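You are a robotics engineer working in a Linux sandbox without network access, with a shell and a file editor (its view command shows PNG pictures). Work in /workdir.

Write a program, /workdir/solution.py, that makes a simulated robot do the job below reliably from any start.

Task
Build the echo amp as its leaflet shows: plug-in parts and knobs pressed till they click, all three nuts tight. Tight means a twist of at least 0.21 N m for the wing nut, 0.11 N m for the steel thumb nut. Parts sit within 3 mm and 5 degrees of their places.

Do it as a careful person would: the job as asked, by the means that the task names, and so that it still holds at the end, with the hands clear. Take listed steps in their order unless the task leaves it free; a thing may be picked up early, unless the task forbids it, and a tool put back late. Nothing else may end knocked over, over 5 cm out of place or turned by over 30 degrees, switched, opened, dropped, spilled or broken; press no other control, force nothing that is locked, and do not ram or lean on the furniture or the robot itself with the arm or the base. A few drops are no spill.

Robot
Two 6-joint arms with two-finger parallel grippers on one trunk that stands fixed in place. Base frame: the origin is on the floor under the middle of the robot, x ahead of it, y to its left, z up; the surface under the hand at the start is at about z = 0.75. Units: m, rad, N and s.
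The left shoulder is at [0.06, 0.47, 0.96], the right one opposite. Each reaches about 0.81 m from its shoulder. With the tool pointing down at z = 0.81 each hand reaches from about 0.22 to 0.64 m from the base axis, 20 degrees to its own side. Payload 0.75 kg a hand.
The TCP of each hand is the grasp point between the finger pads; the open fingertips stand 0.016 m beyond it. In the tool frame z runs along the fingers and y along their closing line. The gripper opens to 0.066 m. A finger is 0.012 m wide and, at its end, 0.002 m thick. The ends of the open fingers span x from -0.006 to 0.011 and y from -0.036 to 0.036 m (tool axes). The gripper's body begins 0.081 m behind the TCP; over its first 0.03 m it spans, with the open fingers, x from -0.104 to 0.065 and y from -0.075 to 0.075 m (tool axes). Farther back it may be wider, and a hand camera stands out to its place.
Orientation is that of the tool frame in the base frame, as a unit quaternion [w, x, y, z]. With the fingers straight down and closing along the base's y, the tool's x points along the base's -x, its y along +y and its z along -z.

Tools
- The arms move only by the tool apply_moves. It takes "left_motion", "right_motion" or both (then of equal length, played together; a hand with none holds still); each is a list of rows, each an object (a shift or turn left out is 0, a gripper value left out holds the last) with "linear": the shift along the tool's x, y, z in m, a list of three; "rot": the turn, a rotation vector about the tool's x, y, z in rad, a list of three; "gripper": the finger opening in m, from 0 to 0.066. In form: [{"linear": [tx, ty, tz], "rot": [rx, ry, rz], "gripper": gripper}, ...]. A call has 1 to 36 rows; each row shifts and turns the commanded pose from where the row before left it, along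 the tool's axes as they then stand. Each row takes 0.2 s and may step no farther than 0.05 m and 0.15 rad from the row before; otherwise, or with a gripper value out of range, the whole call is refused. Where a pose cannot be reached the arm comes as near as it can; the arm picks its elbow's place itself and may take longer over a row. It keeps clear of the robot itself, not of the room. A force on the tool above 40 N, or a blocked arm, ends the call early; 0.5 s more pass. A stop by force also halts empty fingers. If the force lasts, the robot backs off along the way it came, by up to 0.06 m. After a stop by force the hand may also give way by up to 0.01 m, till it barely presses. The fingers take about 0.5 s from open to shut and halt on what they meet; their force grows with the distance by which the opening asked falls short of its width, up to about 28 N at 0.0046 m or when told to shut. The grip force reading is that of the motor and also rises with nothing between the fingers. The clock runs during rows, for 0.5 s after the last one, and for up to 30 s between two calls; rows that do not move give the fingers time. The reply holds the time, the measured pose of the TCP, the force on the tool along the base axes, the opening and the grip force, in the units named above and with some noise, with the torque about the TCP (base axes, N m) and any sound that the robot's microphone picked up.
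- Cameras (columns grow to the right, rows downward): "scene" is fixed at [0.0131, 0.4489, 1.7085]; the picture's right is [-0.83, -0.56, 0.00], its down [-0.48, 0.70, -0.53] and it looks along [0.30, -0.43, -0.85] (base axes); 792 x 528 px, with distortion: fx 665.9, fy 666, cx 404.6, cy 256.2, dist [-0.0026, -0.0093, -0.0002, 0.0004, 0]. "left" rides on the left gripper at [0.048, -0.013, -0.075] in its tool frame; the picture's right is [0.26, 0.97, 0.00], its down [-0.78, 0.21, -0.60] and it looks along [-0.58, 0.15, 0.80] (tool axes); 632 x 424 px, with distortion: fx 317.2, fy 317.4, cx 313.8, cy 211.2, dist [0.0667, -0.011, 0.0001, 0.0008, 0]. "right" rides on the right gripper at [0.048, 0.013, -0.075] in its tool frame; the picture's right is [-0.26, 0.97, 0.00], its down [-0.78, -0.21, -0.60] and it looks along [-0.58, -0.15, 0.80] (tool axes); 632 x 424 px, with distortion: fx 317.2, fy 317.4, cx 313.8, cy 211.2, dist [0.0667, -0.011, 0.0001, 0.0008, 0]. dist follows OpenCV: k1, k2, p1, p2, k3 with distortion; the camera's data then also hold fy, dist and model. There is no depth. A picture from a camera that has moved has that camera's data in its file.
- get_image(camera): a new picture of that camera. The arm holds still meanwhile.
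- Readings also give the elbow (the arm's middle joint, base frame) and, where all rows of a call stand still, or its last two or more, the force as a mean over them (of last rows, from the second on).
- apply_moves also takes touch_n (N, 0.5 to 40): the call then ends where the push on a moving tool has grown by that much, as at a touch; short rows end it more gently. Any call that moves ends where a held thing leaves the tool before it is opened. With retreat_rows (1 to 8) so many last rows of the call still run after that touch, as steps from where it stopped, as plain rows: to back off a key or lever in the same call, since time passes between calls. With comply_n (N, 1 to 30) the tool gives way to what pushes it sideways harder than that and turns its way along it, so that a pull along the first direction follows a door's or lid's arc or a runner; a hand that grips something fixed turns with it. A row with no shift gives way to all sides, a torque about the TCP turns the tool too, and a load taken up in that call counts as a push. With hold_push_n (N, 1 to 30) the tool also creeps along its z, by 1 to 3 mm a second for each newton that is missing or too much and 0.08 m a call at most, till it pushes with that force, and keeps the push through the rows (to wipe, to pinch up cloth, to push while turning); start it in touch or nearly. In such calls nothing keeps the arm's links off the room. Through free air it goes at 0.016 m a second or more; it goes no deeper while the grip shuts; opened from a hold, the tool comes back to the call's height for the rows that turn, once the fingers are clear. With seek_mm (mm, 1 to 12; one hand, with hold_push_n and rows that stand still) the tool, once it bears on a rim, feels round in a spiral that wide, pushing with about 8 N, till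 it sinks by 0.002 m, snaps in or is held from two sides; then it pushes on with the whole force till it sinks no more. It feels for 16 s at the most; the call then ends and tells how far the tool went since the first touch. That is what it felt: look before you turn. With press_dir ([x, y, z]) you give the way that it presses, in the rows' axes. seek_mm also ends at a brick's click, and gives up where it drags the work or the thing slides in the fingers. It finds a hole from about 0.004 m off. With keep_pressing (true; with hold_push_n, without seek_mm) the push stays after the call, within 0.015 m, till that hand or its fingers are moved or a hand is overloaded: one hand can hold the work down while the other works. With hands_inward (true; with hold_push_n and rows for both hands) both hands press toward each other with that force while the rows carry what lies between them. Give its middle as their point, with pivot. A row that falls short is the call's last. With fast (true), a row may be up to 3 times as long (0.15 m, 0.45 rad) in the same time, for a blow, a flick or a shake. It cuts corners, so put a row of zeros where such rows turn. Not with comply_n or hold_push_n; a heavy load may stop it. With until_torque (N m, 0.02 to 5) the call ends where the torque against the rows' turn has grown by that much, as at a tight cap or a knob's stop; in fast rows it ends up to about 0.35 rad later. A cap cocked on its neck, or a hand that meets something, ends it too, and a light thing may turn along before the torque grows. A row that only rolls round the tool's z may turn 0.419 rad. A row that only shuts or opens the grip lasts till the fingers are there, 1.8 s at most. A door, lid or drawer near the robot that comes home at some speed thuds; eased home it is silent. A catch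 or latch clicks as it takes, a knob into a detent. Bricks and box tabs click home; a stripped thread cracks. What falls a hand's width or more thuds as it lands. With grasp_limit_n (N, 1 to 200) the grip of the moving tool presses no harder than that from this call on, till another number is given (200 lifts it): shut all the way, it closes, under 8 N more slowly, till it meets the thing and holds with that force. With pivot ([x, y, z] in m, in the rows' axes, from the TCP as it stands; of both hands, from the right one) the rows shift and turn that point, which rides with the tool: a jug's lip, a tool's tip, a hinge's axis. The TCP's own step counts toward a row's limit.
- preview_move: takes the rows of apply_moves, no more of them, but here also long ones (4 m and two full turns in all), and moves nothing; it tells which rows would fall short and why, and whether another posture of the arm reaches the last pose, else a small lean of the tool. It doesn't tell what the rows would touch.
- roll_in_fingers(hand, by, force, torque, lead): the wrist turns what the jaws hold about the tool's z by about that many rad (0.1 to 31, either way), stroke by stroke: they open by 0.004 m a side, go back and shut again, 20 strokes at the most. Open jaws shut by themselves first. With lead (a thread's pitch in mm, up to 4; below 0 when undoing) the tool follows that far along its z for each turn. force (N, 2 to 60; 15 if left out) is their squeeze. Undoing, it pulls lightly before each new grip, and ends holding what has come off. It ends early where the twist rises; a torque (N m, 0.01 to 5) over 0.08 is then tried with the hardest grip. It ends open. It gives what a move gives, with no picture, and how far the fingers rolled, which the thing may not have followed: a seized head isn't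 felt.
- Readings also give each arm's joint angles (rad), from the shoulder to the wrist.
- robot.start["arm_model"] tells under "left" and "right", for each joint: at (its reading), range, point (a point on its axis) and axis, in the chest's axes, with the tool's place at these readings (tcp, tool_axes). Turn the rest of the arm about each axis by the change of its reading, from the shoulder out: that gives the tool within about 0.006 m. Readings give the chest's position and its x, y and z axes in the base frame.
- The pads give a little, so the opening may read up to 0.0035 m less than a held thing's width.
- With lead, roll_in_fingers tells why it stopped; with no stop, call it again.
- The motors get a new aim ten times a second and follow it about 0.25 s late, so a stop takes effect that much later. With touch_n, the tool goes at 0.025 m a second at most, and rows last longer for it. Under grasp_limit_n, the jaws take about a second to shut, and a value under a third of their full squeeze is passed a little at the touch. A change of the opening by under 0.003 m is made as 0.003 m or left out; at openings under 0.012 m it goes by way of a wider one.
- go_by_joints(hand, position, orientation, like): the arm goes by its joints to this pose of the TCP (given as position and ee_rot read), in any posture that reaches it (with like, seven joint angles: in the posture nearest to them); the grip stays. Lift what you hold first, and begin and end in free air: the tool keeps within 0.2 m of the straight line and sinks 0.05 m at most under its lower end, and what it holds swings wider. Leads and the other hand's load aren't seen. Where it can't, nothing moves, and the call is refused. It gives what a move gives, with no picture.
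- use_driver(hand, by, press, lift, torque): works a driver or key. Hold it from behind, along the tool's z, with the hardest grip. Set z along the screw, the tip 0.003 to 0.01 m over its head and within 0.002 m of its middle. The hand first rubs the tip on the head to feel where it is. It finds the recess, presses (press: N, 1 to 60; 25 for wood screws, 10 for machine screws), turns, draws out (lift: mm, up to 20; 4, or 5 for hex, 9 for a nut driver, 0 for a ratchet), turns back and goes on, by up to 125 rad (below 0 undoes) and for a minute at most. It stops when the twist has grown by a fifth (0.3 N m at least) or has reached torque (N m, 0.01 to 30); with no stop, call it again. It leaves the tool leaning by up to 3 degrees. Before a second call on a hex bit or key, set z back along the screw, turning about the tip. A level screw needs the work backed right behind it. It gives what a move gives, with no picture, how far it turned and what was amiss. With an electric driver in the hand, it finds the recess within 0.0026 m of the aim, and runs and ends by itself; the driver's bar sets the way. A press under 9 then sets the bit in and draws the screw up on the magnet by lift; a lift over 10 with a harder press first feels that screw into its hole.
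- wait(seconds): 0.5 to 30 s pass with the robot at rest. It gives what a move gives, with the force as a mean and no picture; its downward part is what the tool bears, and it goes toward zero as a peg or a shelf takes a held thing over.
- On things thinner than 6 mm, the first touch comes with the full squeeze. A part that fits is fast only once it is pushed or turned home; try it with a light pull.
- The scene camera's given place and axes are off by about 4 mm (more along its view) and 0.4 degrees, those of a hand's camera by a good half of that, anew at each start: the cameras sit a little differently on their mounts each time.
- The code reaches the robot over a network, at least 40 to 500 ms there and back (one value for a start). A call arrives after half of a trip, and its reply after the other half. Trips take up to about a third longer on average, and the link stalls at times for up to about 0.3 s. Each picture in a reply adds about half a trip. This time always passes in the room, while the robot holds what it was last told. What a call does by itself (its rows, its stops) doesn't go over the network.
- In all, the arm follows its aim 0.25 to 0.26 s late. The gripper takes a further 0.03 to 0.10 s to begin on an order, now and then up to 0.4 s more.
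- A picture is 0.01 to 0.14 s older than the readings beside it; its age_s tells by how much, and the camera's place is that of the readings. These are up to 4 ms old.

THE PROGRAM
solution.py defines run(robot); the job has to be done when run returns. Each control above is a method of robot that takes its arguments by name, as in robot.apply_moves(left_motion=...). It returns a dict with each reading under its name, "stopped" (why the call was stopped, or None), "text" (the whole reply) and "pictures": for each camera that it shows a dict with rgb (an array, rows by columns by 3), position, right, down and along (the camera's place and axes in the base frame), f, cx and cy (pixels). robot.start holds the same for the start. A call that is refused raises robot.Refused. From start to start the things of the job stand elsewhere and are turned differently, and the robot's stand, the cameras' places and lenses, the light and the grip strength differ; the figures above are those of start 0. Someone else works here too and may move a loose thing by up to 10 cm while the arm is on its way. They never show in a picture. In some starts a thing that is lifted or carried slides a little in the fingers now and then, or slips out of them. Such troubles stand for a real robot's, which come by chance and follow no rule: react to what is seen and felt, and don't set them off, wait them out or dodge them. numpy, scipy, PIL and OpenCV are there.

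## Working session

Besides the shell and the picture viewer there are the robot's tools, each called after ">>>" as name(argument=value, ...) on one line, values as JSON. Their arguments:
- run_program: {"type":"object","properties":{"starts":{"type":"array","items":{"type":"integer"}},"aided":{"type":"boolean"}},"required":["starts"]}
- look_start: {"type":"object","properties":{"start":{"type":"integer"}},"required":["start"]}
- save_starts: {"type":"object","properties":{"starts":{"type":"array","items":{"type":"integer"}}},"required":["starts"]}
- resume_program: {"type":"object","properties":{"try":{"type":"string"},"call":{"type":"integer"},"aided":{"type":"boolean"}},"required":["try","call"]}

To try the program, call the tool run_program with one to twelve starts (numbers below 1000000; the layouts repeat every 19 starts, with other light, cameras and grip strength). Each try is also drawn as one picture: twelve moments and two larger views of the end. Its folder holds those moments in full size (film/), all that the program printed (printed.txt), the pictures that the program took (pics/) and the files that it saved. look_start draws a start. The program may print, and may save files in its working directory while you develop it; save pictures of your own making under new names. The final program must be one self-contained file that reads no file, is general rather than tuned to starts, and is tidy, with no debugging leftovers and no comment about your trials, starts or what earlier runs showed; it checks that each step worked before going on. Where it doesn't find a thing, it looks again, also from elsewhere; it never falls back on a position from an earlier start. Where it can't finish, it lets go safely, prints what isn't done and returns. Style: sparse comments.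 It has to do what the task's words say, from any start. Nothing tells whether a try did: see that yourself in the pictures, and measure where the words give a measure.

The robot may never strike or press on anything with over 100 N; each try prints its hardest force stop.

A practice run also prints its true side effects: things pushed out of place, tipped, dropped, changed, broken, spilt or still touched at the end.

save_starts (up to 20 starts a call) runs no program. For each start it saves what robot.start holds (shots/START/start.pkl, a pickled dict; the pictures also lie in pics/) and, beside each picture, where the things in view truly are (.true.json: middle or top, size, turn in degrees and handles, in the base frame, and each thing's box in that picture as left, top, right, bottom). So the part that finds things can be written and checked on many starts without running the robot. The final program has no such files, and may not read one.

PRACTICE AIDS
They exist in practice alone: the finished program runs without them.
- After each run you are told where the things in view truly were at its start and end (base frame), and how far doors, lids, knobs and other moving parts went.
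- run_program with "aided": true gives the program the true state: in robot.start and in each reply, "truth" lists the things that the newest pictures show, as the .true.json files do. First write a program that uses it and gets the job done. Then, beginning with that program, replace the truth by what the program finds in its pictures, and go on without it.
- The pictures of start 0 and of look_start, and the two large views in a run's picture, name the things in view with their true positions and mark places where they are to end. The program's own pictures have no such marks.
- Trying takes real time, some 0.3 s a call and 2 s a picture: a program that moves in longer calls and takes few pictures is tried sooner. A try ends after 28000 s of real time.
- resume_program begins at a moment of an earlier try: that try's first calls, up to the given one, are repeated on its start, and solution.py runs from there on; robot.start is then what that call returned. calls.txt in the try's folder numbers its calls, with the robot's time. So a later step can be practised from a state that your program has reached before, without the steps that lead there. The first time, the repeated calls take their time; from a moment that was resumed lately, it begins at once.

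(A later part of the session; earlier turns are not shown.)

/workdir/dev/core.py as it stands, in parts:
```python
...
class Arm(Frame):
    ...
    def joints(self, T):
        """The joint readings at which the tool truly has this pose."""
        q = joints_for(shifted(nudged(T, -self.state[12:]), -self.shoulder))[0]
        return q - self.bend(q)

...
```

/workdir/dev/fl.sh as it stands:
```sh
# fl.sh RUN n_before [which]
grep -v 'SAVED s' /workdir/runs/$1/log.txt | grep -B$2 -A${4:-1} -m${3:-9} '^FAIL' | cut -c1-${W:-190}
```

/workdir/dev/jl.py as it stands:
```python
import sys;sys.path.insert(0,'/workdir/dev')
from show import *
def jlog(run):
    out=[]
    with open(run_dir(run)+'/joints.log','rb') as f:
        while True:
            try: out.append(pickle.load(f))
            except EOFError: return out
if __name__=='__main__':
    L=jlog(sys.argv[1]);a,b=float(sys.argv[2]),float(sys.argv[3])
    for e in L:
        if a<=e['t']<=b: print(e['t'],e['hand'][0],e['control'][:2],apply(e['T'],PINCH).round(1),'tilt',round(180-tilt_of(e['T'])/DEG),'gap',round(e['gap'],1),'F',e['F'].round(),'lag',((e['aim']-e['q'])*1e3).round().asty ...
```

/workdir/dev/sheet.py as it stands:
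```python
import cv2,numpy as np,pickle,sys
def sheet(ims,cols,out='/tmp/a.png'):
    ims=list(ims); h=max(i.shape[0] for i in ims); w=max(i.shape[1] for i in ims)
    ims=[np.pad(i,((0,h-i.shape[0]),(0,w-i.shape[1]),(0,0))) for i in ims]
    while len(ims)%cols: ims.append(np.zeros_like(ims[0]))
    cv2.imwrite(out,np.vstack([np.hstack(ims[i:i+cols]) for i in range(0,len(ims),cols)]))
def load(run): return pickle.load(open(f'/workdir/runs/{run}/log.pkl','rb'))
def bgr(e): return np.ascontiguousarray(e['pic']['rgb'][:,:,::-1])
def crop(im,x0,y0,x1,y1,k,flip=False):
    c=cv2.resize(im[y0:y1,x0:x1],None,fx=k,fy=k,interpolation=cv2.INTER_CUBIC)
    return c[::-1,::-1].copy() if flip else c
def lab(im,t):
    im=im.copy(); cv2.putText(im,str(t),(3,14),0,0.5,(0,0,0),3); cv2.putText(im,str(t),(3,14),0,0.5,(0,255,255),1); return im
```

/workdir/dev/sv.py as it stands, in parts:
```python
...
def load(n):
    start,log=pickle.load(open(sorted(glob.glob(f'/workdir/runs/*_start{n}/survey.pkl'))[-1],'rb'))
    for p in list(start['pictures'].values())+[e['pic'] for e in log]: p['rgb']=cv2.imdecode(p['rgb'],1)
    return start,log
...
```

View /workdir/runs/054_start56/film.png

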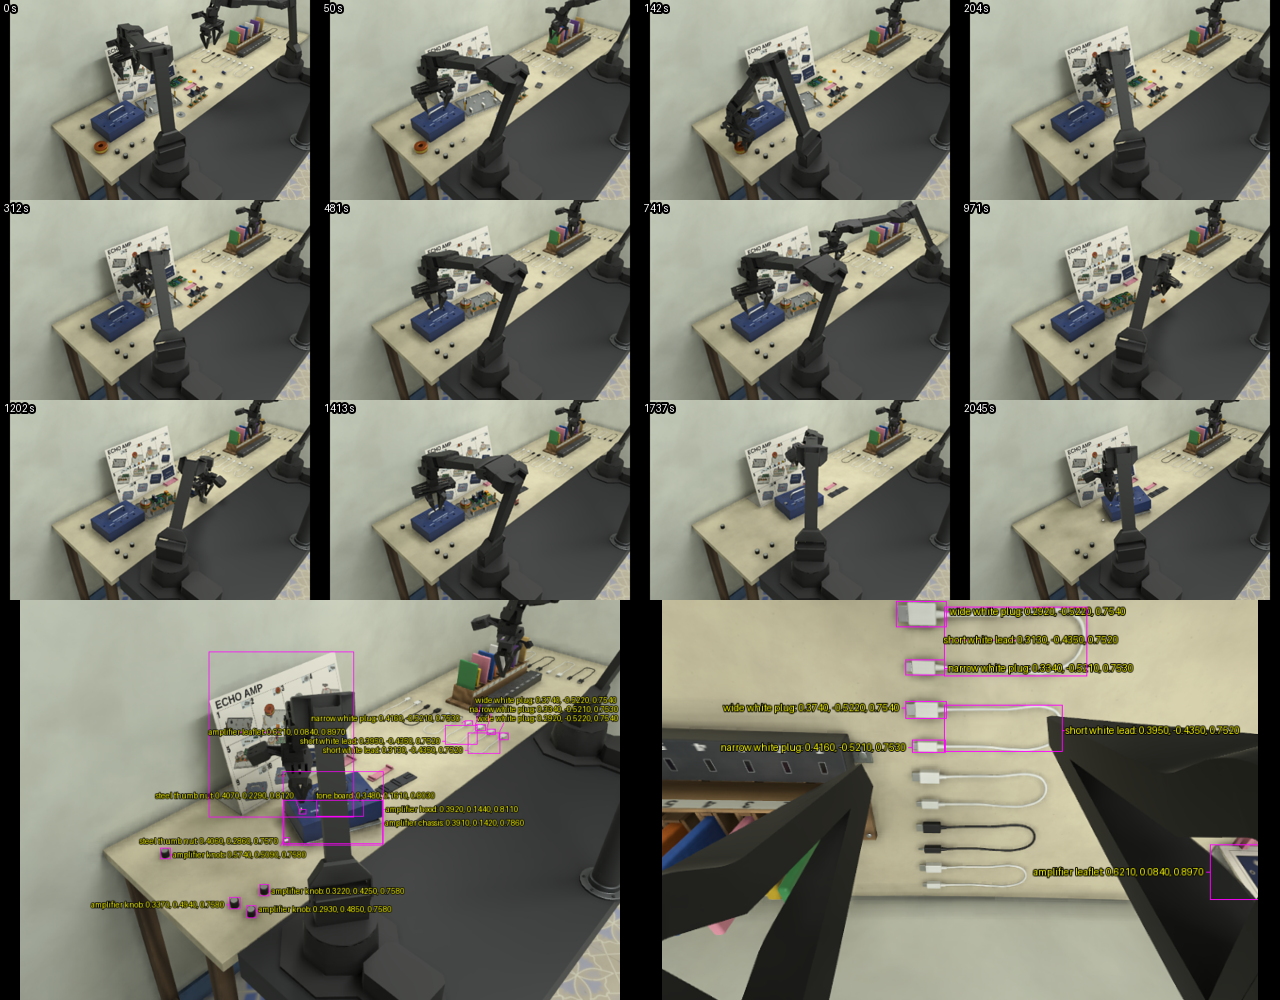

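```bash
cd /workdir/dev; cat tr.py; cat show.py | head -40; python3 tr.py 054_start56 'steel thumb nut' 206 222; python3 tr.py 054_start56 'amplifier hood' 206 222; python3 jl.py 054_start56 1703 1720; python3 jl.py 054_start56 1930 1962; python3 show.py 054_start56 c 208 209 219 220 221 222
```

```text
from show import *
def track(run,name,a=0,b=999):
    last=None
    for f in sorted(glob.glob(run_dir(run)+'/views/*.pkl'))[a:b]:
        v=pickle.load(open(f,'rb'))
        s=[(tuple(int(round(c*1000)) for c in t['centre']),t['yaw'],t['tilt']) for t in v['truth'] or [] if name in t['name']]
        if s and s!=last: print('  ',f[-7:-4],s)
        last=s or last
if __name__=='__main__': track(sys.argv[1],sys.argv[2],*map(int,sys.argv[3:]))
import sys;sys.path.insert(0,'/workdir/dev')
from devkit import *
from sheet import sheet,lab
def run_dir(n): return sorted(glob.glob(f'/workdir/runs/{int(n):03d}_*'))[0] if str(n).isdigit() else glob.glob(f'/workdir/runs/{n}*')[0]
def load_view(run,i):
    e=pickle.load(open(f'{run_dir(run)}/views/{i:03d}.pkl','rb'))
    tool=inverse(e['camera'])@e['tool']
    v=View(e['pic'],e['camera'],[(FINGER_COVERS[s],tool@pose((0,s*e['gap']/2,0))) for s in(-1,1)])
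    return e,v
def overlay(e,v,k=1.,box=None,dots=True):
    im=cv2.resize(np.clip(v.rgb*v.gain,0,255).astype(np.uint8)[:,:,::-1],None,fx=k,fy=k,interpolation=cv2.INTER_CUBIC).copy()
    bodies=[(KINDS[n].shape,T) for n,T,_ in e['things']]
    if dots:
        for i,(s,T) in enumerate(bodies):
            if not v.shows(apply(T,s.middle),s.radius): continue
            l,t,sure=v.edges(s,T,bodies[:i]+bodies[i+1:],3000)
            if len(l):
                for p in v.project(apply(T,l)): cv2.circle(im,tuple(((p+.5)*k-.5).round().astype(int)),1 if k>2.9 else 0,(255,0,255),-1)
        for s in(-1,1):
            for p in v.project(apply(e['tool']@pose((0,s*e['gap']/2,0)),FINGERS[s].edges[:,:3])): cv2.circle(im,tuple(((p+.5)*k-.5).round().astype(int)),0,(255,255,0),-1)
    if box is not None: im=im[int(box[1]*k):int(box[3]*k),int(box[0]*k):int(box[2]*k)]
    return im[::-1,::-1].copy()
if __name__=='__main__':
    a=sys.argv[1:];run=a[0];mode=a[1];ids=[int(x) for x in a[2:]]
    k,box,cols={'f':(.78,None,3),'F':(1.18,None,2),'c':(2,(190,30,440,250),3),'C':(3,(190,30,440,250),2),'s':(1.5,(190,30,440,250),4)}[mode[0]]
    sheet([lab(overlay(*load_view(run,i),k,box,'n' not in mode),i) for i in ids],cols)
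   206 [((649, -211, 755), -175.0, 0), ((435, 237, 816), -179.0, 0)]
   207 [((649, -211, 755), -175.0, 0), ((435, 237, 816), 2.0, 0)]
   209 [((649, -211, 755), -175.0, 0), ((434, 237, 816), -26.0, 0)]
   212 [((649, -211, 773), -175.0, 1), ((434, 237, 816), -26.0, 0)]
   213 [((294, -36, 778), -85.0, 1), ((434, 237, 816), -26.0, 0)]
   214 [((296, -36, 755), -86.0, 0), ((434, 237, 816), -26.0, 0)]
   217 [((294, -34, 774), -86.0, 1), ((434, 237, 816), -26.0, 0)]
   218 [((434, 235, 856), -124.0, 2), ((434, 237, 816), -26.0, 0)]
   219 [((433, 237, 832), -124.0, 3), ((434, 237, 816), -26.0, 0)]
   220 [((434, 236, 826), 57.0, 0), ((434, 237, 816), -26.0, 0)]
   206 [((435, 147, 802), -100.0, 0)]
   209 [((434, 147, 802), -99.0, 0)]
1703.1 l ap [433.6 243.1 818.4] tilt 0 gap 12.5 F [1. 0. 5.] lag [-2 -5 -3 -1  2 -3]  
1704.2 l go [432.7 243.9 818.4] tilt 0 gap 12.7 F [2. 0. 5.] lag [-2 -5 -3  2  2 17] thumb nut 
1705.3 l go [432.4 245.2 818.3] tilt 0 gap 12.9 F [-0. -1.  4.] lag [-3 -5 -3  4  2 10] thumb nut 
1706.4 l go [432.5 246.5 818.2] tilt 0 gap 12.7 F [-1.  1.  5.] lag [-3 -5 -3  4  2 11] thumb nut 
1707.5 l go [433.2 247.6 818.1] tilt 0 gap 12.9 F [-1.  0.  5.] lag [-3 -5 -3  3  2  8] thumb nut 
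1708.6 l go [434.2 248.8 817.8] tilt 0 gap 12.7 F [0. 1. 5.] lag [-4 -6 -4  2  1 13] thumb nut 
1709.7 l go [436.2 251.6 817.7] tilt 0 gap 12.5 F [-1.  1.  3.] lag [-8 -6 -4 -2 -2 14] thumb nut 
1711.3 l go [442.7 256.7 818.3] tilt 1 gap 0.0 F [-1.  1. -1.] lag [0 0 0 0 0 0] thumb nut stopped (left hand): the held thing left the tool; the commanded pose is now the measured one
1712.2 l ap [442.3 256.4 818.3] tilt 1 gap 10.0 F [-1.  0. -0.] lag [ 0  0  1  2 -2 -2]  
1713.1 l go [443.6 255.6 859.6] tilt 1 gap 10.0 F [ 0. -1. -5.] lag [  1 -33 -10  -5   1   6]  
1713.9 l go [443.5 255.9 864.1] tilt 1 gap 10.0 F [ 9. -6. -4.] lag [  1 -29  -6  -4   8   6]  
1718.8 l ap [ 289.8  115.6 1067. ] tilt 8 gap 10.0 F [ 1. -2. -6.] lag [ -5 -30  -8   5  -2  -6]  
1719.9 l ap [ 289.7  115.7 1069. ] tilt 8 gap 66.0 F [ 0. -0. -5.] lag [ -5 -26  -8   5   0  -6]  
1932.1 l ap [433.  241.7 854.9] tilt 3 gap 12.6 F [ 0. -1.  3.] lag [ -1  -8  14   1 -18   0] thumb nut 
1933.1 l go [434.9 240.2 852.7] tilt 6 gap 12.6 F [ 3. -1. -0.] lag [  1 -19  -3  -2  -7   0] thumb nut 
1934.0 l go [431.8 242.8 831.2] tilt 3 gap 12.6 F [ 0. -0.  4.] lag [-2 -5  1  4 -6 -4] thumb nut 
1935.0 l go [432.4 241.9 844.8] tilt 6 gap 12.6 F [ 1. -0. -6.] lag [  3 -28 -18  -8  10   5] thumb nut 
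1935.9 l go [432.1 242.5 830.8] tilt 3 gap 12.6 F [ 0. -1.  4.] lag [-3 -4 -2  4  0 -9] thumb nut 
1936.7 l go [431.4 243.3 825.4] tilt 3 gap 12.6 F [-1.  1.  8.] lag [-2  1 -5  1 -2 -7] thumb nut 
1937.4 l go [431.8 243.  825.2] tilt 3 gap 12.6 F [-2.  2. 14.] lag [-2  8 -2  1 -9 -6] thumb nut 
1938.5 l go [431.5 243.  825.3] tilt 3 gap 12.6 F [-2.  2. 14.] lag [-1  8 -1  1 -6  9] thumb nut 
1939.6 l go [431.3 244.1 825.4] tilt 3 gap 12.6 F [-2.  2. 13.] lag [-1  8 -1  1 -6  7] thumb nut 
1940.8 l go [431.2 245.  825.4] tilt 3 gap 12.6 F [-7.  4. 12.] lag [ 1  8 -1 -1 -6 14] thumb nut 
1941.8 l go [431.7 246.1 825.2] tilt 3 gap 12.6 F [-9.  6. 14.] lag [  1   7   1  -1 -10  10] thumb nut 
1943.0 l go [433.  246.7 825.2] tilt 3 gap 12.6 F [-5.  2. 14.] lag [  1   7   1  -1 -10   8] thumb nut 
1944.1 l go [434.1 246.6 825. ] tilt 3 gap 12.7 F [-6.  4. 13.] lag [  1   7   1   1 -10   6] thumb nut 
1945.2 l go [435.5 245.4 825. ] tilt 3 gap 12.7 F [-2.  2. 14.] lag [ 2  7  0  1 -7  8] thumb nut 
1947.0 l ap [435.2 245.1 825.5] tilt 3 gap 25.7 F [-2.  2.  0.] lag [  3   8   2   1 -10  10]  
1950.2 l go [430.3 241.8 818.1] tilt 3 gap 25.7 F [-2.  2.  1.] lag [ 2 -7 -2  0 -1 -1]  
1951.2 l go [432.5 242.  833.3] tilt 3 gap 25.7 F [ 2. -1. -7.] lag [  2 -28 -16   0   8   0]  
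1952.1 l go [431.9 243.5 819.2] tilt 0 gap 25.7 F [0. 0. 4.] lag [-4 -5  1  9 -6 -9]  
1953.1 l ap [432.7 244.  818.6] tilt 0 gap 12.9 F [ 1. -1.  4.] lag [-4 -7  1  3 -3 -1]  
1954.2 l go [432.2 244.5 818.2] tilt 0 gap 12.7 F [ 5. -3.  5.] lag [-4 -7 -1  4  2 12] thumb nut 
1955.7 l go [442.8 235.9 848. ] tilt 4 gap 6.9 F [ 1. -2.  2.] lag [0 0 0 0 0 0] thumb nut stopped (left hand): the force on the tool passed its limit at 99 N (the readings are from after the stop); the commanded pose is now the measured one
1956.7 l ap [450.7 244.2 848.4] tilt 5 gap 16.6 F [ 7. -5. -4.] lag [-24   1   0  -2  11 -31]  
1957.6 l go [451.7 243.8 889.7] tilt 5 gap 16.6 F [ 2. -0. -6.] lag [ -1 -33 -11   1   1  -1]  
1958.4 l go [450.5 244.4 893.1] tilt 5 gap 16.6 F [ 5. -2. -6.] lag [ -1 -30 -11   3   4  -2]  
1960.4 l ap [ 307.8  150.5 1066.8] tilt 8 gap 16.6 F [ 2. -1. -5.] lag [  1 -16 -29   5   6  -5]  
1961.6 l ap [ 308.   150.9 1068.9] tilt 8 gap 65.8 F [ 2. -4. -2.] lag [  1 -14 -24   3   1   2]  
```

View /tmp/a.png

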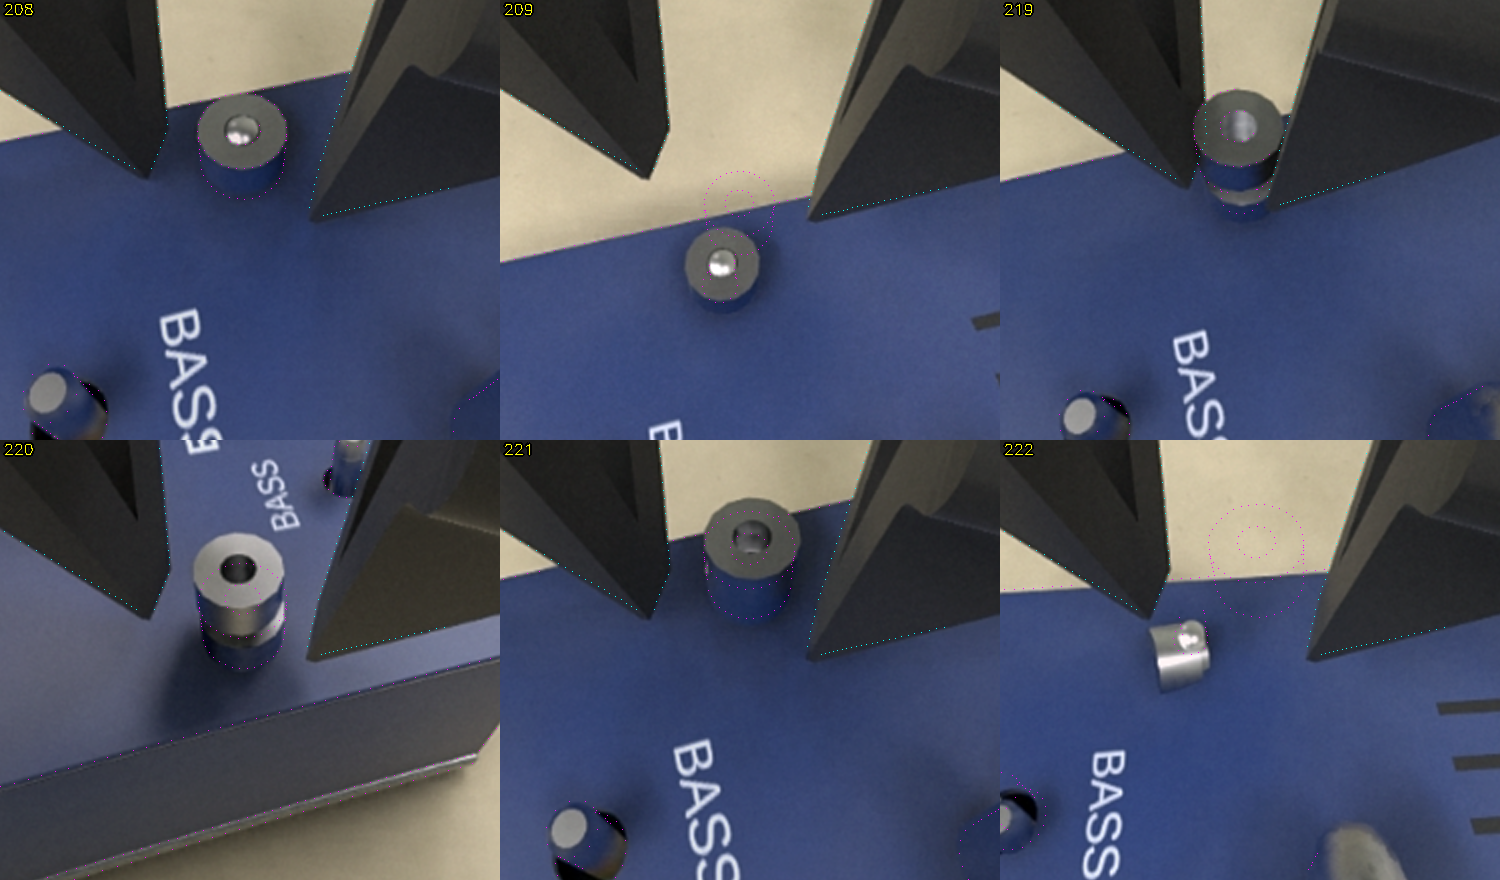

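```bash
cd /workdir/dev; python3 jl.py 054_start56 466 473; python3 jl.py 054_start56 672 679;  python3 tr.py 054_start56 'main board' 49 60; grep -v 'SAVED s' ../runs/054_start52/log.txt | awk '/===== 6 /,/SAVED f3/' | cut -c1-150; python3 tr.py 054_start52 'main board' 49 71; python3 show.py 054_start56 f 50 51 54 56 57 58
```

```text
466.2 r go [498.8 -67.5 771.6] tilt 8 gap 47.1 F [4. 5. 9.] lag [-4 -1 -6  4  1 -3]  
467.1 r go [496.1 -72.5 774.4] tilt 10 gap 47.1 F [ 2.  1. -6.] lag [  2 -42 -13  -3   2   5]  
468.0 r go [496.6 -68.4 771.5] tilt 8 gap 46.9 F [-8. -6.  7.] lag [ -7   0  -3   5 -11  -3]  
468.9 r go [497.3 -72.5 774. ] tilt 10 gap 47.1 F [ 7.  7. -7.] lag [  1 -42  -9  -3   3   4]  
469.7 r go [498.6 -69.2 771.6] tilt 8 gap 47.1 F [ -9. -10.   9.] lag [-6  4 -7  5 -4 -4]  
470.6 r go [498.2 -73.1 774. ] tilt 10 gap 47.1 F [ 4.  3. -6.] lag [  2 -39 -10  -1   4   4]  
471.4 r go [498.6 -70.8 765.7] tilt 8 gap 47.1 F [-0.  0.  3.] lag [-6 -7 -2  8 -6 -9]  
472.8 r ap [497.9 -71.6 762. ] tilt 7 gap 10.3 F [-10.  -9.   3.] lag [ -3 -11  -4   1  -3  -3]  
672.3 r go [496.7 -86.1 760.1] tilt 11 gap 47.1 F [-7. -7.  4.] lag [ 0 -8 -9  3 -7 -5]  
673.2 r go [495.  -82.8 772.2] tilt 14 gap 47.1 F [11. 12. -5.] lag [  0 -37  -4  -4   7   2]  
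674.0 r go [496.  -85.5 760.4] tilt 11 gap 47.1 F [-10.  -9.   4.] lag [ -1  -9  -9   2 -10  -2]  
674.9 r go [495.7 -83.4 772.2] tilt 14 gap 47.1 F [10. 10. -5.] lag [  0 -40  -2  -2   3  -1]  
675.7 r go [498.5 -82.4 764.5] tilt 12 gap 47.1 F [-2. -2.  5.] lag [ -3  -4  -8   6  -1 -10]  
676.6 r go [494.8 -85.6 769.9] tilt 14 gap 47.1 F [ 7.  8. -7.] lag [  2 -41  -2  -7   1   4]  
677.4 r go [496.9 -82.8 764.1] tilt 12 gap 46.9 F [-3. -2.  6.] lag [-5 -2 -9  8 -2 -4]  
678.6 r ap [498.2 -83.8 763.9] tilt 12 gap 0.0 F [-7. -6.  5.] lag [ 1 -4 -6 -1 -3  5]  
   049 [((513, -78, 764), -90.0, 0)]
   052 [((511, -93, 760), -90.0, 14)]
   055 [((508, -82, 760), -91.0, 13)]
   057 [((507, -82, 782), -92.0, 12)]
   058 [((294, -36, 776), 89.0, 0)]
   059 [((295, -36, 753), 89.0, 0)]
===== 6 main board
PLAN main board right grip 29 37.5 tilt 16 at [572. -75. 761.] stop (array([ 360., -260.,  750.]), 0) cost 29.9 0.6s
  v55 r|main  0.85/602 0.3 0.1
  v56 r|main  0.83/580 0.4 0.1
  v57 r|main  NO 0.38/266 0.0 0.0

FAIL Failed('the main board is not in the fingers as it was') check_grip:1817 < lift:1979 < fetch:1989 < insert:2044 < fill:2229 < work:2252
SAVED f1 call 424 t 521.7
Setback: the main board is not in the fingers as it was.
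  v58 r|main  0.83/584 3.4 1.4
===== 6 main board
PLAN main board right grip 29 37.5 tilt 16 at [571. -78. 762.] stop (array([ 360., -260.,  750.]), 0) cost 29.8 0.6s
  v59 r|main  0.86/607 0.2 0.0
  v60 r|main  0.84/587 0.4 0.0
  v61 r|main  0.77/513 1.4 7.8
  v62 r|main  0.74/493 0.1 0.1
  v63 r|main  0.78/550 1.3 0.4
PLAN main board right grip 46 37.5 tilt 32 at [ 359. -259.  750.] stop None cost 17.8 0.8s
  v64 r|chass 0.82/447 0.7 0.2|tone  0.85/220 0.1 0.0
  v65 r|main  0.87/544 0.8 0.1
  v66 r|main  0.84/465 0.3 0.0
    #541 ap t=674.3 stopped in row 1 (right hand): the force on the tool passed its limit at 40 N (the reading []

FAIL Failed('the grip missed the main board') take:1808 < lift:1977 < fetch:1989 < insert:2044 < fill:2229 < work:2252
SAVED f2 call 542 t 675.3
Setback: the grip missed the main board.
===== 6 main board
PLAN main board right grip 46 37.5 tilt 32 at [ 363. -259.  750.] stop None cost 17.7 0.8s
  v67 r|chass 0.84/462 1.1 0.3|tone  0.84/247 0.1 0.0
  v68 r|main  0.86/556 0.2 0.1
  v69 r|main  0.82/449 0.2 0.0

FAIL Failed('the grip missed the main board') take:1808 < lift:1977 < fetch:1989 < insert:2044 < fill:2229 < work:2252
SAVED f3 call 625 t 793.1
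===== 6 main board

FAIL Failed('no main board is in sight') pick:2219 < fill:2224 < work:2252
SAVED f4 call 689 t 895.6
Setback: no main board is in sight.
===== 6 main board

FAIL Failed('no main board is in sight') pick:2219 < fill:2224 < work:2252
SAVED f5 call 752 t 990.6
Setback: no main board is in sight.
   049 [((573, -77, 764), -85.0, 0)]
   057 [((573, -77, 786), -84.0, 15)]
   058 [((572, -79, 764), -84.0, 0)]
   061 [((571, -81, 783), -85.0, 7)]
   062 [((361, -261, 778), 90.0, 1)]
   063 [((361, -260, 753), 90.0, 0)]
   067 [((365, -260, 753), 87.0, 0)]
```

View /tmp/a.png

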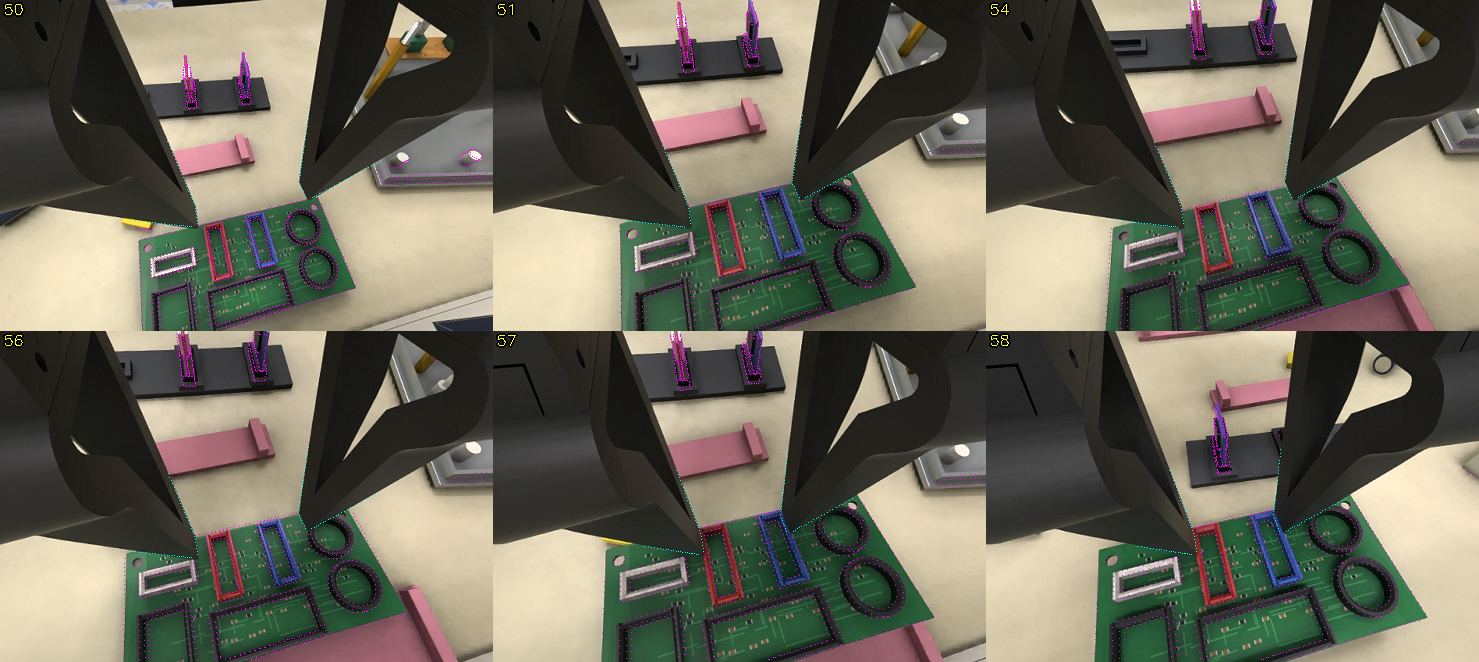

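```bash
cd /workdir/dev; W=160 bash fl.sh 054_start54 14 3 2;  python3 tr.py 054_start54 'wing' 30 45; python3 - <<'E'
import pickle,glob
for f in sorted(glob.glob('/workdir/runs/054*/joints.log')):
    with open(f,'rb') as h:
        while True:
            try: d=pickle.load(h)
            except EOFError: break
            if d['stop']: print(f.split('/')[3],d['t'],d['hand'],d['held'],d['T'][:3,3].round(),d['F'],d['stop'][:90])
E
```

```text
  v8 r|chass 0.86/360 0.9 0.8
   haul right [-17.  -1.  -0.] [-0.   0.1  0.6] 7.8
  v9 r|chass 0.89/369 0.7 0.7
   haul right [-0.  5.  0.] [-0.   0.1  0.8] 7.8
  v10 r|chass 0.92/552 0.3 0.1
   berth [0. 0. 0.] 17.6 stay 17.6 []
===== 2 ring transformer
PLAN ring transformer right grip 1 56 tilt 8 at [311.  90. 750.] stop None cost 1.2 0.0s
  v11 r|ring  0.90/88 1.0 0.2
  v12 r|ring  0.91/93 0.1 0.1
  v13 r|ring  0.93/98 2.2 0.3
    #129 ap t=209.5 stopped in row 4 (right hand): the force on the tool passed its limit at 40 N (the reading []
    #130 ap t=211.2 stopped in row 5 (right hand): the force on the tool passed its limit at 40 N (the reading []

FAIL Overloaded('stopped in row 5 (right hand): the force on the tool passed its limit at 40 N (the readings are from after the stop); the commanded pose is now
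SAVED f1 call 130 t 211.2
Setback: stopped in row 5 (right hand): the force on the tool passed its limit at 40 N (the readings are from after the stop); the commanded pose is now the mea
  v14 r|ring  0.93/90 1.6 0.2

   berth [0. 0. 0.] 17.6 stay 17.6 []
===== 2 ring transformer
PLAN ring transformer right grip 1 56 tilt 8 at [311.  88. 750.] stop None cost 1.1 0.0s
  v15 r|ring  0.93/87 0.2 0.2
  v16 r|ring  0.91/95 0.2 0.1
  v17 r|ring  0.96/101 1.4 0.2
    #215 ap t=341.5 stopped in row 3 (right hand): the force on the tool passed its limit at 40 N (the reading []
    #216 ap t=343.2 stopped in row 5 (right hand): the force on the tool passed its limit at 40 N (the reading []

FAIL Overloaded('stopped in row 5 (right hand): the force on the tool passed its limit at 40 N (the readings are from after the stop); the commanded pose is now
SAVED f2 call 216 t 343.2
Setback: stopped in row 5 (right hand): the force on the tool passed its limit at 40 N (the readings are from after the stop); the commanded pose is now the mea
--
  v32 r|clamp 0.98/105 0.8 0.9
  v33 r|chass 0.94/254 0.2 0.0|clamp 0.94/101 0.1 0.2
  v34 r|chass 0.98/240 0.1 0.0|clamp 0.96/104 0.1 0.1
   enter 0 0 [ 0.29 22.58] [ 0.74 16.32] [0. 0. 0.] [1.1 2.4 4.3]
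   seat [0.77 0.23]
  v35 r|chass 0.96/376 0.1 0.0|clamp 0.98/117 0.6 0.1
   left True [ 0.52 -0.01]
===== 4 wing nut
PLAN wing nut left grip 59 16 tilt 32 at [623. 192. 750.] stop (array([290.,  40., 750.]), 0) cost 26.6 0.7s
  v36 l|wing  0.90/96 0.5 0.1
  v37 l|wing  0.86/96 0.2 0.1
  v38 l|wing  0.55/26 2.6 0.6
  v39 l|wing  NO 0.34/16 0.0 0.0

FAIL Failed('the wing nut is not in the fingers as it was') check_grip:1817 < set_down:1833 < lift:1982 < fetch:1989 < insert:2044 < fill:2229 < work:2252
SAVED f3 call 385 t 595.5
Setback: the wing nut is not in the fingers as it was.
   030 [((623, 191, 757), -170.0, 0)]
   038 [((628, 185, 777), 116.0, 93)]
   039 [((285, 33, 783), 61.0, 94)]
   040 [((629, 183, 756), 117.0, 90)]
054_start39 904.2 right None [ 496. -312.  766.] [ 3.7  3.1 -0.1] stopped in row 1 (right hand): the force on the tool passed its limit at 40 N (the reading
054_start47 148.8 left ring transformer [357. 193. 903.] [ 0.2 -0.3 -0.4] stopped in row 6 (left hand): the held thing left the tool; the commanded pose is now the 
054_start47 1507.9 left None [377.  34. 821.] [-5.3  6.5 -0.4] stopped (left hand): the force on the tool passed its limit at 40 N (the readings are from
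054_start52 674.3 right None [ 376. -258.  772.] [-0.2 -0.8  3. ] stopped in row 1 (right hand): the force on the tool passed its limit at 40 N (the reading
054_start53 1392.0 right None [286.  -8. 816.] [-0.6  0.7  1.7] stopped (right hand): the force on the tool passed its limit at 40 N (the readings are fro
054_start54 209.5 right ring transformer [302.  73. 823.] [ 3.2  7.7 -0.3] stopped in row 4 (right hand): the force on the tool passed its limit at 40 N (the reading
054_start54 211.2 right ring transformer [298.  63. 843.] [ 6.  12.3 -1.4] stopped in row 5 (right hand): the force on the tool passed its limit at 40 N (the reading
054_start54 341.5 right ring transformer [303.  72. 804.] [ 2.7  7.4 -2.2] stopped in row 3 (right hand): the force on the tool passed its limit at 40 N (the reading
054_start54 343.2 right ring transformer [300.  65. 823.] [ 3.2  7.7 -0.8] stopped in row 5 (right hand): the force on the tool passed its limit at 40 N (the reading
054_start56 1711.3 left thumb nut [441. 254. 829.] [-0.6  1.3 -0.8] stopped (left hand): the held thing left the tool; the commanded pose is now the measured 
054_start56 1955.7 left thumb nut [445. 236. 859.] [ 1.2 -2.4  1.7] stopped (left hand): the force on the tool passed its limit at 99 N (the readings are from
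```

```bash
cd /workdir/dev; python3 show.py 054_start54 c 35 36 37 38 39 40; python3 jl.py 054_start54 490 530 | cut -c1-130
```

```text
491.4 r ap [ 352.8 -172.4  768.4] tilt 7 gap 66.0 F [ 0. -1. -0.] lag [-2  0  2  6 -2 -6]  
492.6 r go [ 352.1 -172.   803.3] tilt 7 gap 66.0 F [-1.  0. -7.] lag [ -2 -32 -16  -3   7   5]  
496.4 r ap [ 326.4 -481.4  973.1] tilt 1 gap 66.0 F [10.  1.  0.] lag [ -3 -17   1  -2   2  -4]  
499.8 l ap [314.  175.9 799. ] tilt 0 gap 66.0 F [ 1. -3.  5.] lag [ 6  0 -9 -6 -2  2]  
501.0 l ap [313.2 175.8 798.3] tilt 0 gap 34.0 F [ 0. -0.  4.] lag [ 6 -2 -9 -2 -2  0]  
502.5 l go [318.8 172.2 794.8] tilt 3 gap 34.0 F [-6.  6.  3.] lag [  3  -6 -10  -6  -9   8]  
503.5 l go [317.4 174.4 772.5] tilt 0 gap 34.0 F [0. 0. 4.] lag [-1 -4  2 -1 -9  6]  
505.1 l go [317.9 173.4 772.3] tilt 2 gap 34.0 F [-0.  1. -5.] lag [  2 -26  -8  -6   2   1]  
506.1 l go [318.1 173.4 759. ] tilt 1 gap 34.0 F [ 1. -1.  4.] lag [-2  0 -1  4 -2  0]  
507.3 l go [315.8 175.8 768.7] tilt 2 gap 34.0 F [-1. -1. -7.] lag [  2 -33  -8  -6   0   0]  
508.4 l go [317.3 174.3 757.1] tilt 0 gap 34.0 F [0. 0. 5.] lag [-2 -4  0  2 -2 -1]  
509.6 l ap [316.8 174.1 757.2] tilt 0 gap 15.0 F [-4.  4.  6.] lag [ 0 -4  0  0 -4 -1]  
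510.7 l go [315.8 175.1 776.4] tilt 0 gap 15.0 F [-0.  0. -7.] lag [  1 -32 -11  -3   3   2] clamp disc 
513.2 l ap [308.2  62.  779.7] tilt 1 gap 15.0 F [-2.  4.  4.] lag [ 1 -5 -7  0 -2 -2] clamp disc 
514.8 l go [310.   59.8 780. ] tilt 3 gap 15.0 F [-4.  6. -0.] lag [  3 -18 -14  -9  -6   9] clamp disc 
515.9 l go [310.9  58.8 761.3] tilt 1 gap 15.0 F [ 1. -2.  4.] lag [-3 -7  2  5 -6 -2] clamp disc 
517.0 l go [311.   59.3 757.8] tilt 1 gap 15.0 F [ 1. -1.  7.] lag [-3 -2 -2  3 -6 -1] clamp disc 
519.0 l ap [311.1  59.2 757.8] tilt 1 gap 33.7 F [-1.  2. -1.] lag [-3 -1 -2  3 -5 -1]  
520.1 l go [311.2  59.2 792.5] tilt 1 gap 33.7 F [ 1. -2. -7.] lag [  0 -34 -12  -2   4   1]  
524.5 l ap [326.9 480.8 971.7] tilt 1 gap 33.7 F [10. -0. -0.] lag [  2 -22   1  -2   4  -6]  
```

View /tmp/a.png

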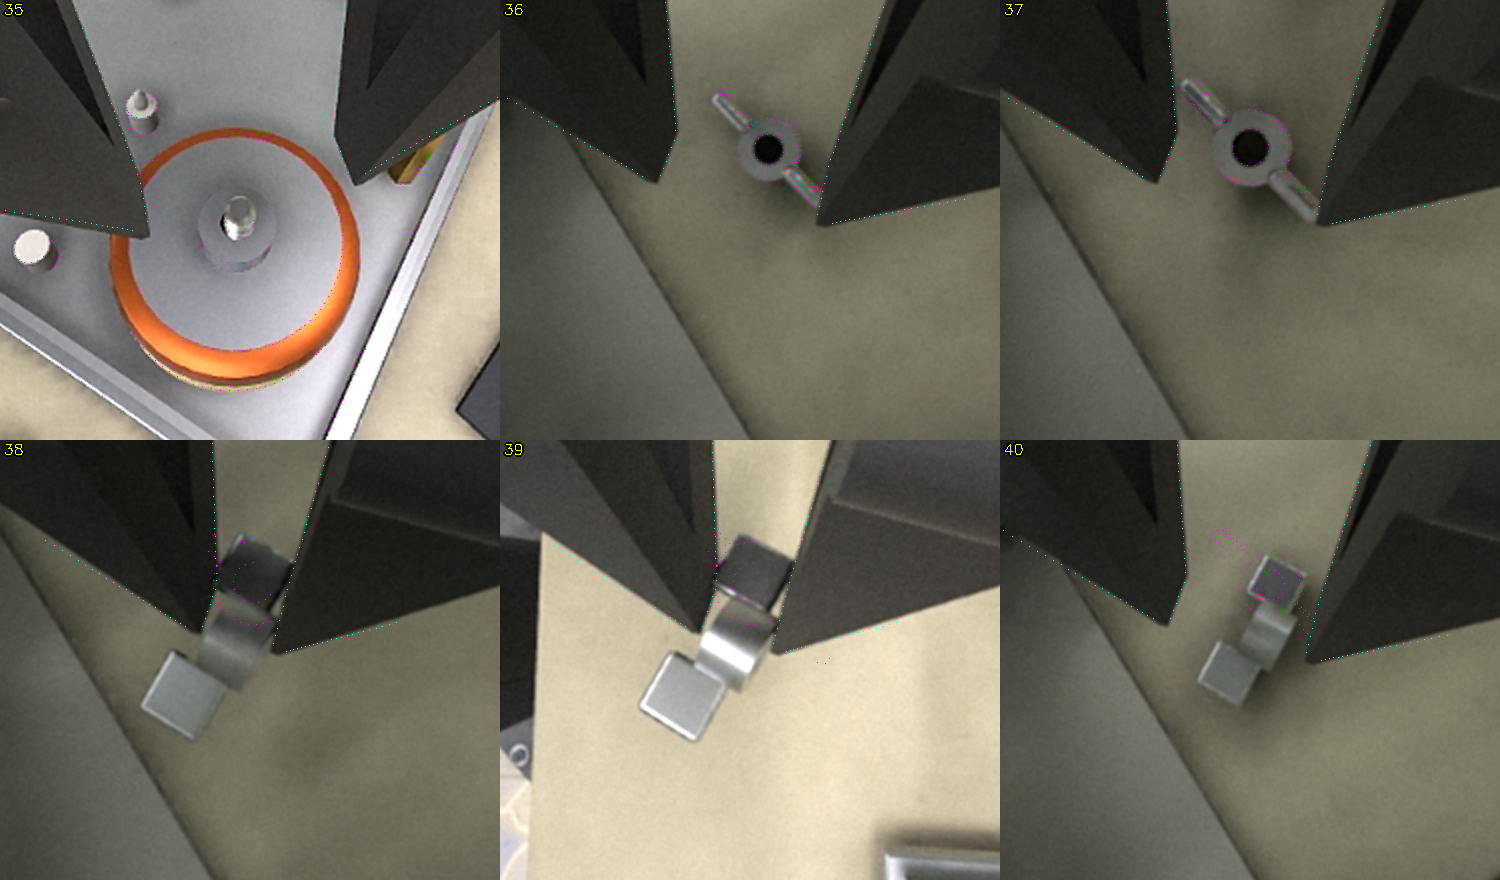

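```bash
cd /workdir/dev; grep -h "PLAN wing" ../runs/05[124]*/log.txt | cut -c1-100; grep -v 'SAVED s' ../runs/054_start47/log.txt | awk '/===== 12 /,/SAVED f2/' | cut -c1-150 | head -50; python3 tr.py 054_start47 'blue' 170 195;python3 jl.py 054_start47 1498 1511 | cut -c1-130
```

```text
PLAN wing nut left grip 18 32 tilt 24 at [553. 136. 750.] stop (array([330., 230., 750.]), 0) cost 8
PLAN wing nut left grip 0 13 tilt 0 at [330. 231. 750.] stop None cost 0.1 0.0s
PLAN wing nut left grip 0 13 tilt 0 at [361. 520. 750.] stop None cost 0.1 0.0s
PLAN wing nut left grip 0 13 tilt 0 at [611. 429. 750.] stop None cost 0.1 0.0s
PLAN wing nut left grip 0 13 tilt 0 at [294. 128. 750.] stop (array([290.,  50., 750.]), 0) cost 4.1
PLAN wing nut right grip 0 13 tilt 0 at [288.  51. 750.] stop None cost 0.3 0.0s
PLAN wing nut left grip 0 13 tilt 0 at [326. 318. 750.] stop None cost 0.1 0.0s
PLAN wing nut left grip 0 13 tilt 0 at [410. 340. 750.] stop None cost 0.1 0.0s
PLAN wing nut left grip 0 13 tilt 0 at [377. 362. 750.] stop None cost 3.0 0.5s
PLAN wing nut left grip 0 13 tilt 0 at [361.  80. 750.] stop (array([290., 250., 750.]), 0) cost 4.1
PLAN wing nut left grip 0 13 tilt 0 at [291. 250. 750.] stop None cost 0.0 0.0s
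PLAN wing nut left grip 0 13 tilt 0 at [300. 178. 750.] stop None cost 0.0 0.0s
PLAN wing nut left grip 0 13 tilt 0 at [297. 156. 750.] stop None cost 0.3 0.0s
PLAN wing nut left grip 8 13 tilt 32 at [626. 265. 750.] stop (array([530., 390., 750.]), 0) cost 9.
PLAN wing nut left grip 0 13 tilt 0 at [531. 392. 750.] stop None cost 0.1 0.0s
PLAN wing nut left grip 0 13 tilt 0 at [283. 360. 750.] stop None cost 0.2 0.0s
PLAN wing nut left grip 0 13 tilt 0 at [473. 244. 750.] stop None cost 0.2 0.0s
PLAN wing nut left grip 0 13 tilt 0 at [435. 428. 750.] stop None cost 0.0 0.0s
PLAN wing nut left grip 5 13 tilt 24 at [579. 221. 750.] stop (array([310., 170., 750.]), 0) cost 7.
PLAN wing nut left grip 0 13 tilt 0 at [312. 169. 750.] stop None cost 0.1 0.0s
PLAN wing nut left grip 0 13 tilt 0 at [377. 362. 750.] stop None cost 3.0 0.6s
PLAN wing nut left grip 1 13 tilt 8 at [361.  80. 750.] stop (array([290., -80., 750.]), 0) cost 4.1
PLAN wing nut right grip 0 13 tilt 0 at [291. -80. 750.] stop (array([ 290., -130.,  750.]), 0) cost
PLAN wing nut right grip 19 32 tilt 24 at [ 289. -130.  750.] stop (array([450.,  70., 750.]), 0) co
PLAN wing nut left grip 0 13 tilt 0 at [448.  68. 750.] stop None cost 0.0 0.0s
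PLAN wing nut left grip 0 13 tilt 0 at [325. 319. 750.] stop None cost 0.2 0.0s
PLAN wing nut left grip 8 13 tilt 32 at [433. 347. 750.] stop (array([460., -80., 750.]), 0) cost 6.
PLAN wing nut right grip 0 13 tilt 0 at [460. -80. 750.] stop None cost 0.0 0.0s
PLAN wing nut left grip 59 16 tilt 32 at [623. 192. 750.] stop (array([290.,  40., 750.]), 0) cost 2
PLAN wing nut left grip 0 13 tilt 0 at [306. 376. 750.] stop None cost 0.4 0.0s
===== 12 blue module
PLAN blue module right grip 1 5 tilt 8 at [367. -79. 754.] stop None cost 0.9 0.0s
  v174 r|blue  0.80/118 0.2 0.1
  v175 r|blue  0.78/126 0.1 0.1
  v176 r|blue  0.83/65 1.5 1.6
  v177 r|main  0.72/378 0.9 0.1|chass 0.93/179 0.5 0.1|blue  0.80/70 0.9 0.9
  v178 r|main  0.71/310 0.3 0.0|chass 0.92/130 0.2 0.0|blue  0.72/64 0.1 0.1
   stuck [0.46 3.09] [0.6 1.6 8.5]
   stuck [0.65 2.98] [ 3.6  7.9 11.4]
   enter 0 1 [0.7  6.33] [0.65 2.99] [0. 0. 0.] [ 6.2 11.5 15.9]
  v179 r|main  0.68/284 1.2 0.2|chass 0.89/126 0.2 0.0|blue  0.76/67 0.2 0.1
   stuck [0.73 3.08] [-1.8 -4.   7.7]
   stuck [1.16 2.95] [-2.2 -5.1 10.7]
   enter 1 0 [0.45 5.75] [1.21 2.93] [0. 0. 0.] [ 0.5 -1.1 14.1]
  v180 r|main  0.69/284 1.0 0.2|chass 0.95/129 0.2 0.0|blue  0.75/60 0.1 0.1
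   stuck [0.52 3.16] [-2.6 -4.3  4.1]
   stuck [0.73 3.02] [-0.4 -2.7  8.3]
   enter 2 0 [0.96 3.68] [0.57 2.87] [0. 0. 0.] [ 1.8  1.5 11.9]
  v181 r|main  0.69/299 0.3 0.1|chass 0.92/135 0.1 0.0|blue  0.70/65 0.1 0.1
   stuck [1.46 2.85] [3.5 7.4 8.9]
   stuck [1.67 2.85] [ 5.3 11.6 13.4]
   enter 3 1 [0.51 7.92] [1.52 2.86] [0. 0. 0.] [ 5.7 10.4 15.2]
  v182 r|main  0.69/290 0.9 0.3|chass 0.93/127 0.2 0.0|blue  0.83/76 0.1 0.1
   stuck [1.12 3.29] [0.5 1.9 7.1]
   stuck [1.26 3.35] [ -4.9 -10.9   8.4]
   enter 4 0 [1.12 6.45] [0.94 3.12] [0. 0. 0.] [ 7.  11.8 14.6]
  v183 r|main  0.70/295 0.4 0.1|chass 0.89/127 0.2 0.1|blue  0.78/70 0.0 0.0
   stuck [0.6  3.32] [-0.9 -0.8  8.4]
   stuck [0.93 3.12] [ 3.9  7.  12.5]
   enter 5 1 [0.63 8.32] [0.84 3.13] [0. 0. 0.] [ 4.7  9.1 15.2]
  v184 r|main  0.72/304 0.5 0.1|chass 0.93/132 0.1 0.0|blue  0.77/73 0.0 0.0
   stuck [1.51 3.36] [-0.8 -2.4  9.2]
   stuck [1.62 3.26] [-0.6 -2.2 11.9]
   enter 6 0 [1.1  7.25] [1.54 3.1 ] [0. 0. 0.] [ 0.5 -2.  15.7]
  v185 r|main  0.71/308 0.4 0.0|chass 0.88/118 0.1 0.0|blue  0.75/69 0.1 0.0
   stuck [0.49 3.34] [-0.8 -0.9  9.1]
   stuck [0.73 3.31] [ 4.5  9.7 13.5]
   enter 7 2 [1.23 8.91] [0.78 3.27] [0. 0. 0.] [-1.8 -7.1 14.7]
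  v186 r|main  0.68/290 0.5 0.0|chass 0.93/133 0.2 0.0|blue  0.68/63 0.0 0.0
   stuck [0.67 3.39] [0.  0.1 6.7]
   stuck [0.89 3.19] [ 4.   9.2 13.3]
   enter 8 1 [0.7 6.3] [0.91 3.19] [0. 0. 0.] [ 0.6 -3.6 14.1]
  v187 r|main  0.68/297 1.1 0.3|chass 0.94/128 0.2 0.0|blue  0.73/65 0.0 0.1
   stuck [1.57 5.55] [0.4 0.3 9.2]
   stuck [1.14 3.1 ] [ 4.2 11.  13.9]
   enter 9 1 [1.33 8.43] [1.28 3.08] [0. 0. 0.] [ 6.2 11.2 17. ]

FAIL Failed('the blue module does not go in') enter:2028 < insert:2046 < fill:2229 < work:2252
SAVED f2 call 1175 t 1773.4
===== 12 blue module
   170 [((367, -81, 769), -89.0, 0)]
   176 [((367, -80, 789), -89.0, 0)]
   177 [((343, 42, 809), 95.0, 1)]
   178 [((344, 44, 788), 95.0, 0)]
   179 [((343, 44, 788), 96.0, 1)]
   180 [((342, 43, 786), 95.0, 0)]
   181 [((342, 44, 790), 95.0, 1)]
   182 [((341, 43, 789), 94.0, 1)]
   183 [((342, 42, 789), 94.0, 1)]
   184 [((341, 44, 789), 94.0, 1)]
   185 [((340, 41, 789), 94.0, 1)]
   186 [((342, 42, 788), 94.0, 1)]
   187 [((339, 42, 789), 94.0, 1)]
   188 [((368, -91, 758), 91.0, 96)]
1498.8 l ap [372.1  34.4 827. ] tilt 1 gap 11.9 F [-3.  4.  1.] lag [ 1 -8 -4  0 -1 -3]  
1500.8 l go [374.2  33.2 830.3] tilt 3 gap 11.9 F [-8.  7. -2.] lag [  2 -17 -17  -6   2   9]  
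1502.0 l go [373.9  33.8 810.3] tilt 1 gap 12.2 F [ 4. -6.  9.] lag [-3 -4  0  6 -2 -5]  
1503.1 l go [374.1  33.5 810.2] tilt 1 gap 12.8 F [ 5. -7. 15.] lag [-3  4  1  4 -8 -3]  
1504.2 l go [373.9  33.9 810.1] tilt 1 gap 12.1 F [  8. -11.  25.] lag [-2 30 17  2  1 -3]  
1505.4 l go [373.8  34.4 809.9] tilt 1 gap 11.4 F [ 3. -5. 28.] lag [-2 39 24  1  3 -2]  
1506.5 l go [373.9  34.2 809.9] tilt 1 gap 11.6 F [  8. -10.  34.] lag [ 0 48 33 -3  6  0]  
1507.9 l go [373.7  34.2 810.4] tilt 1 gap 11.7 F [-5.  6. -0.] lag [0 0 0 0 0 0]  stopped (left hand): the force on the tool pass
1509.1 l go [373.5  34.3 837.4] tilt 1 gap 11.9 F [ 1.  0. -6.] lag [  0 -41 -10   1   0  -1]  
```

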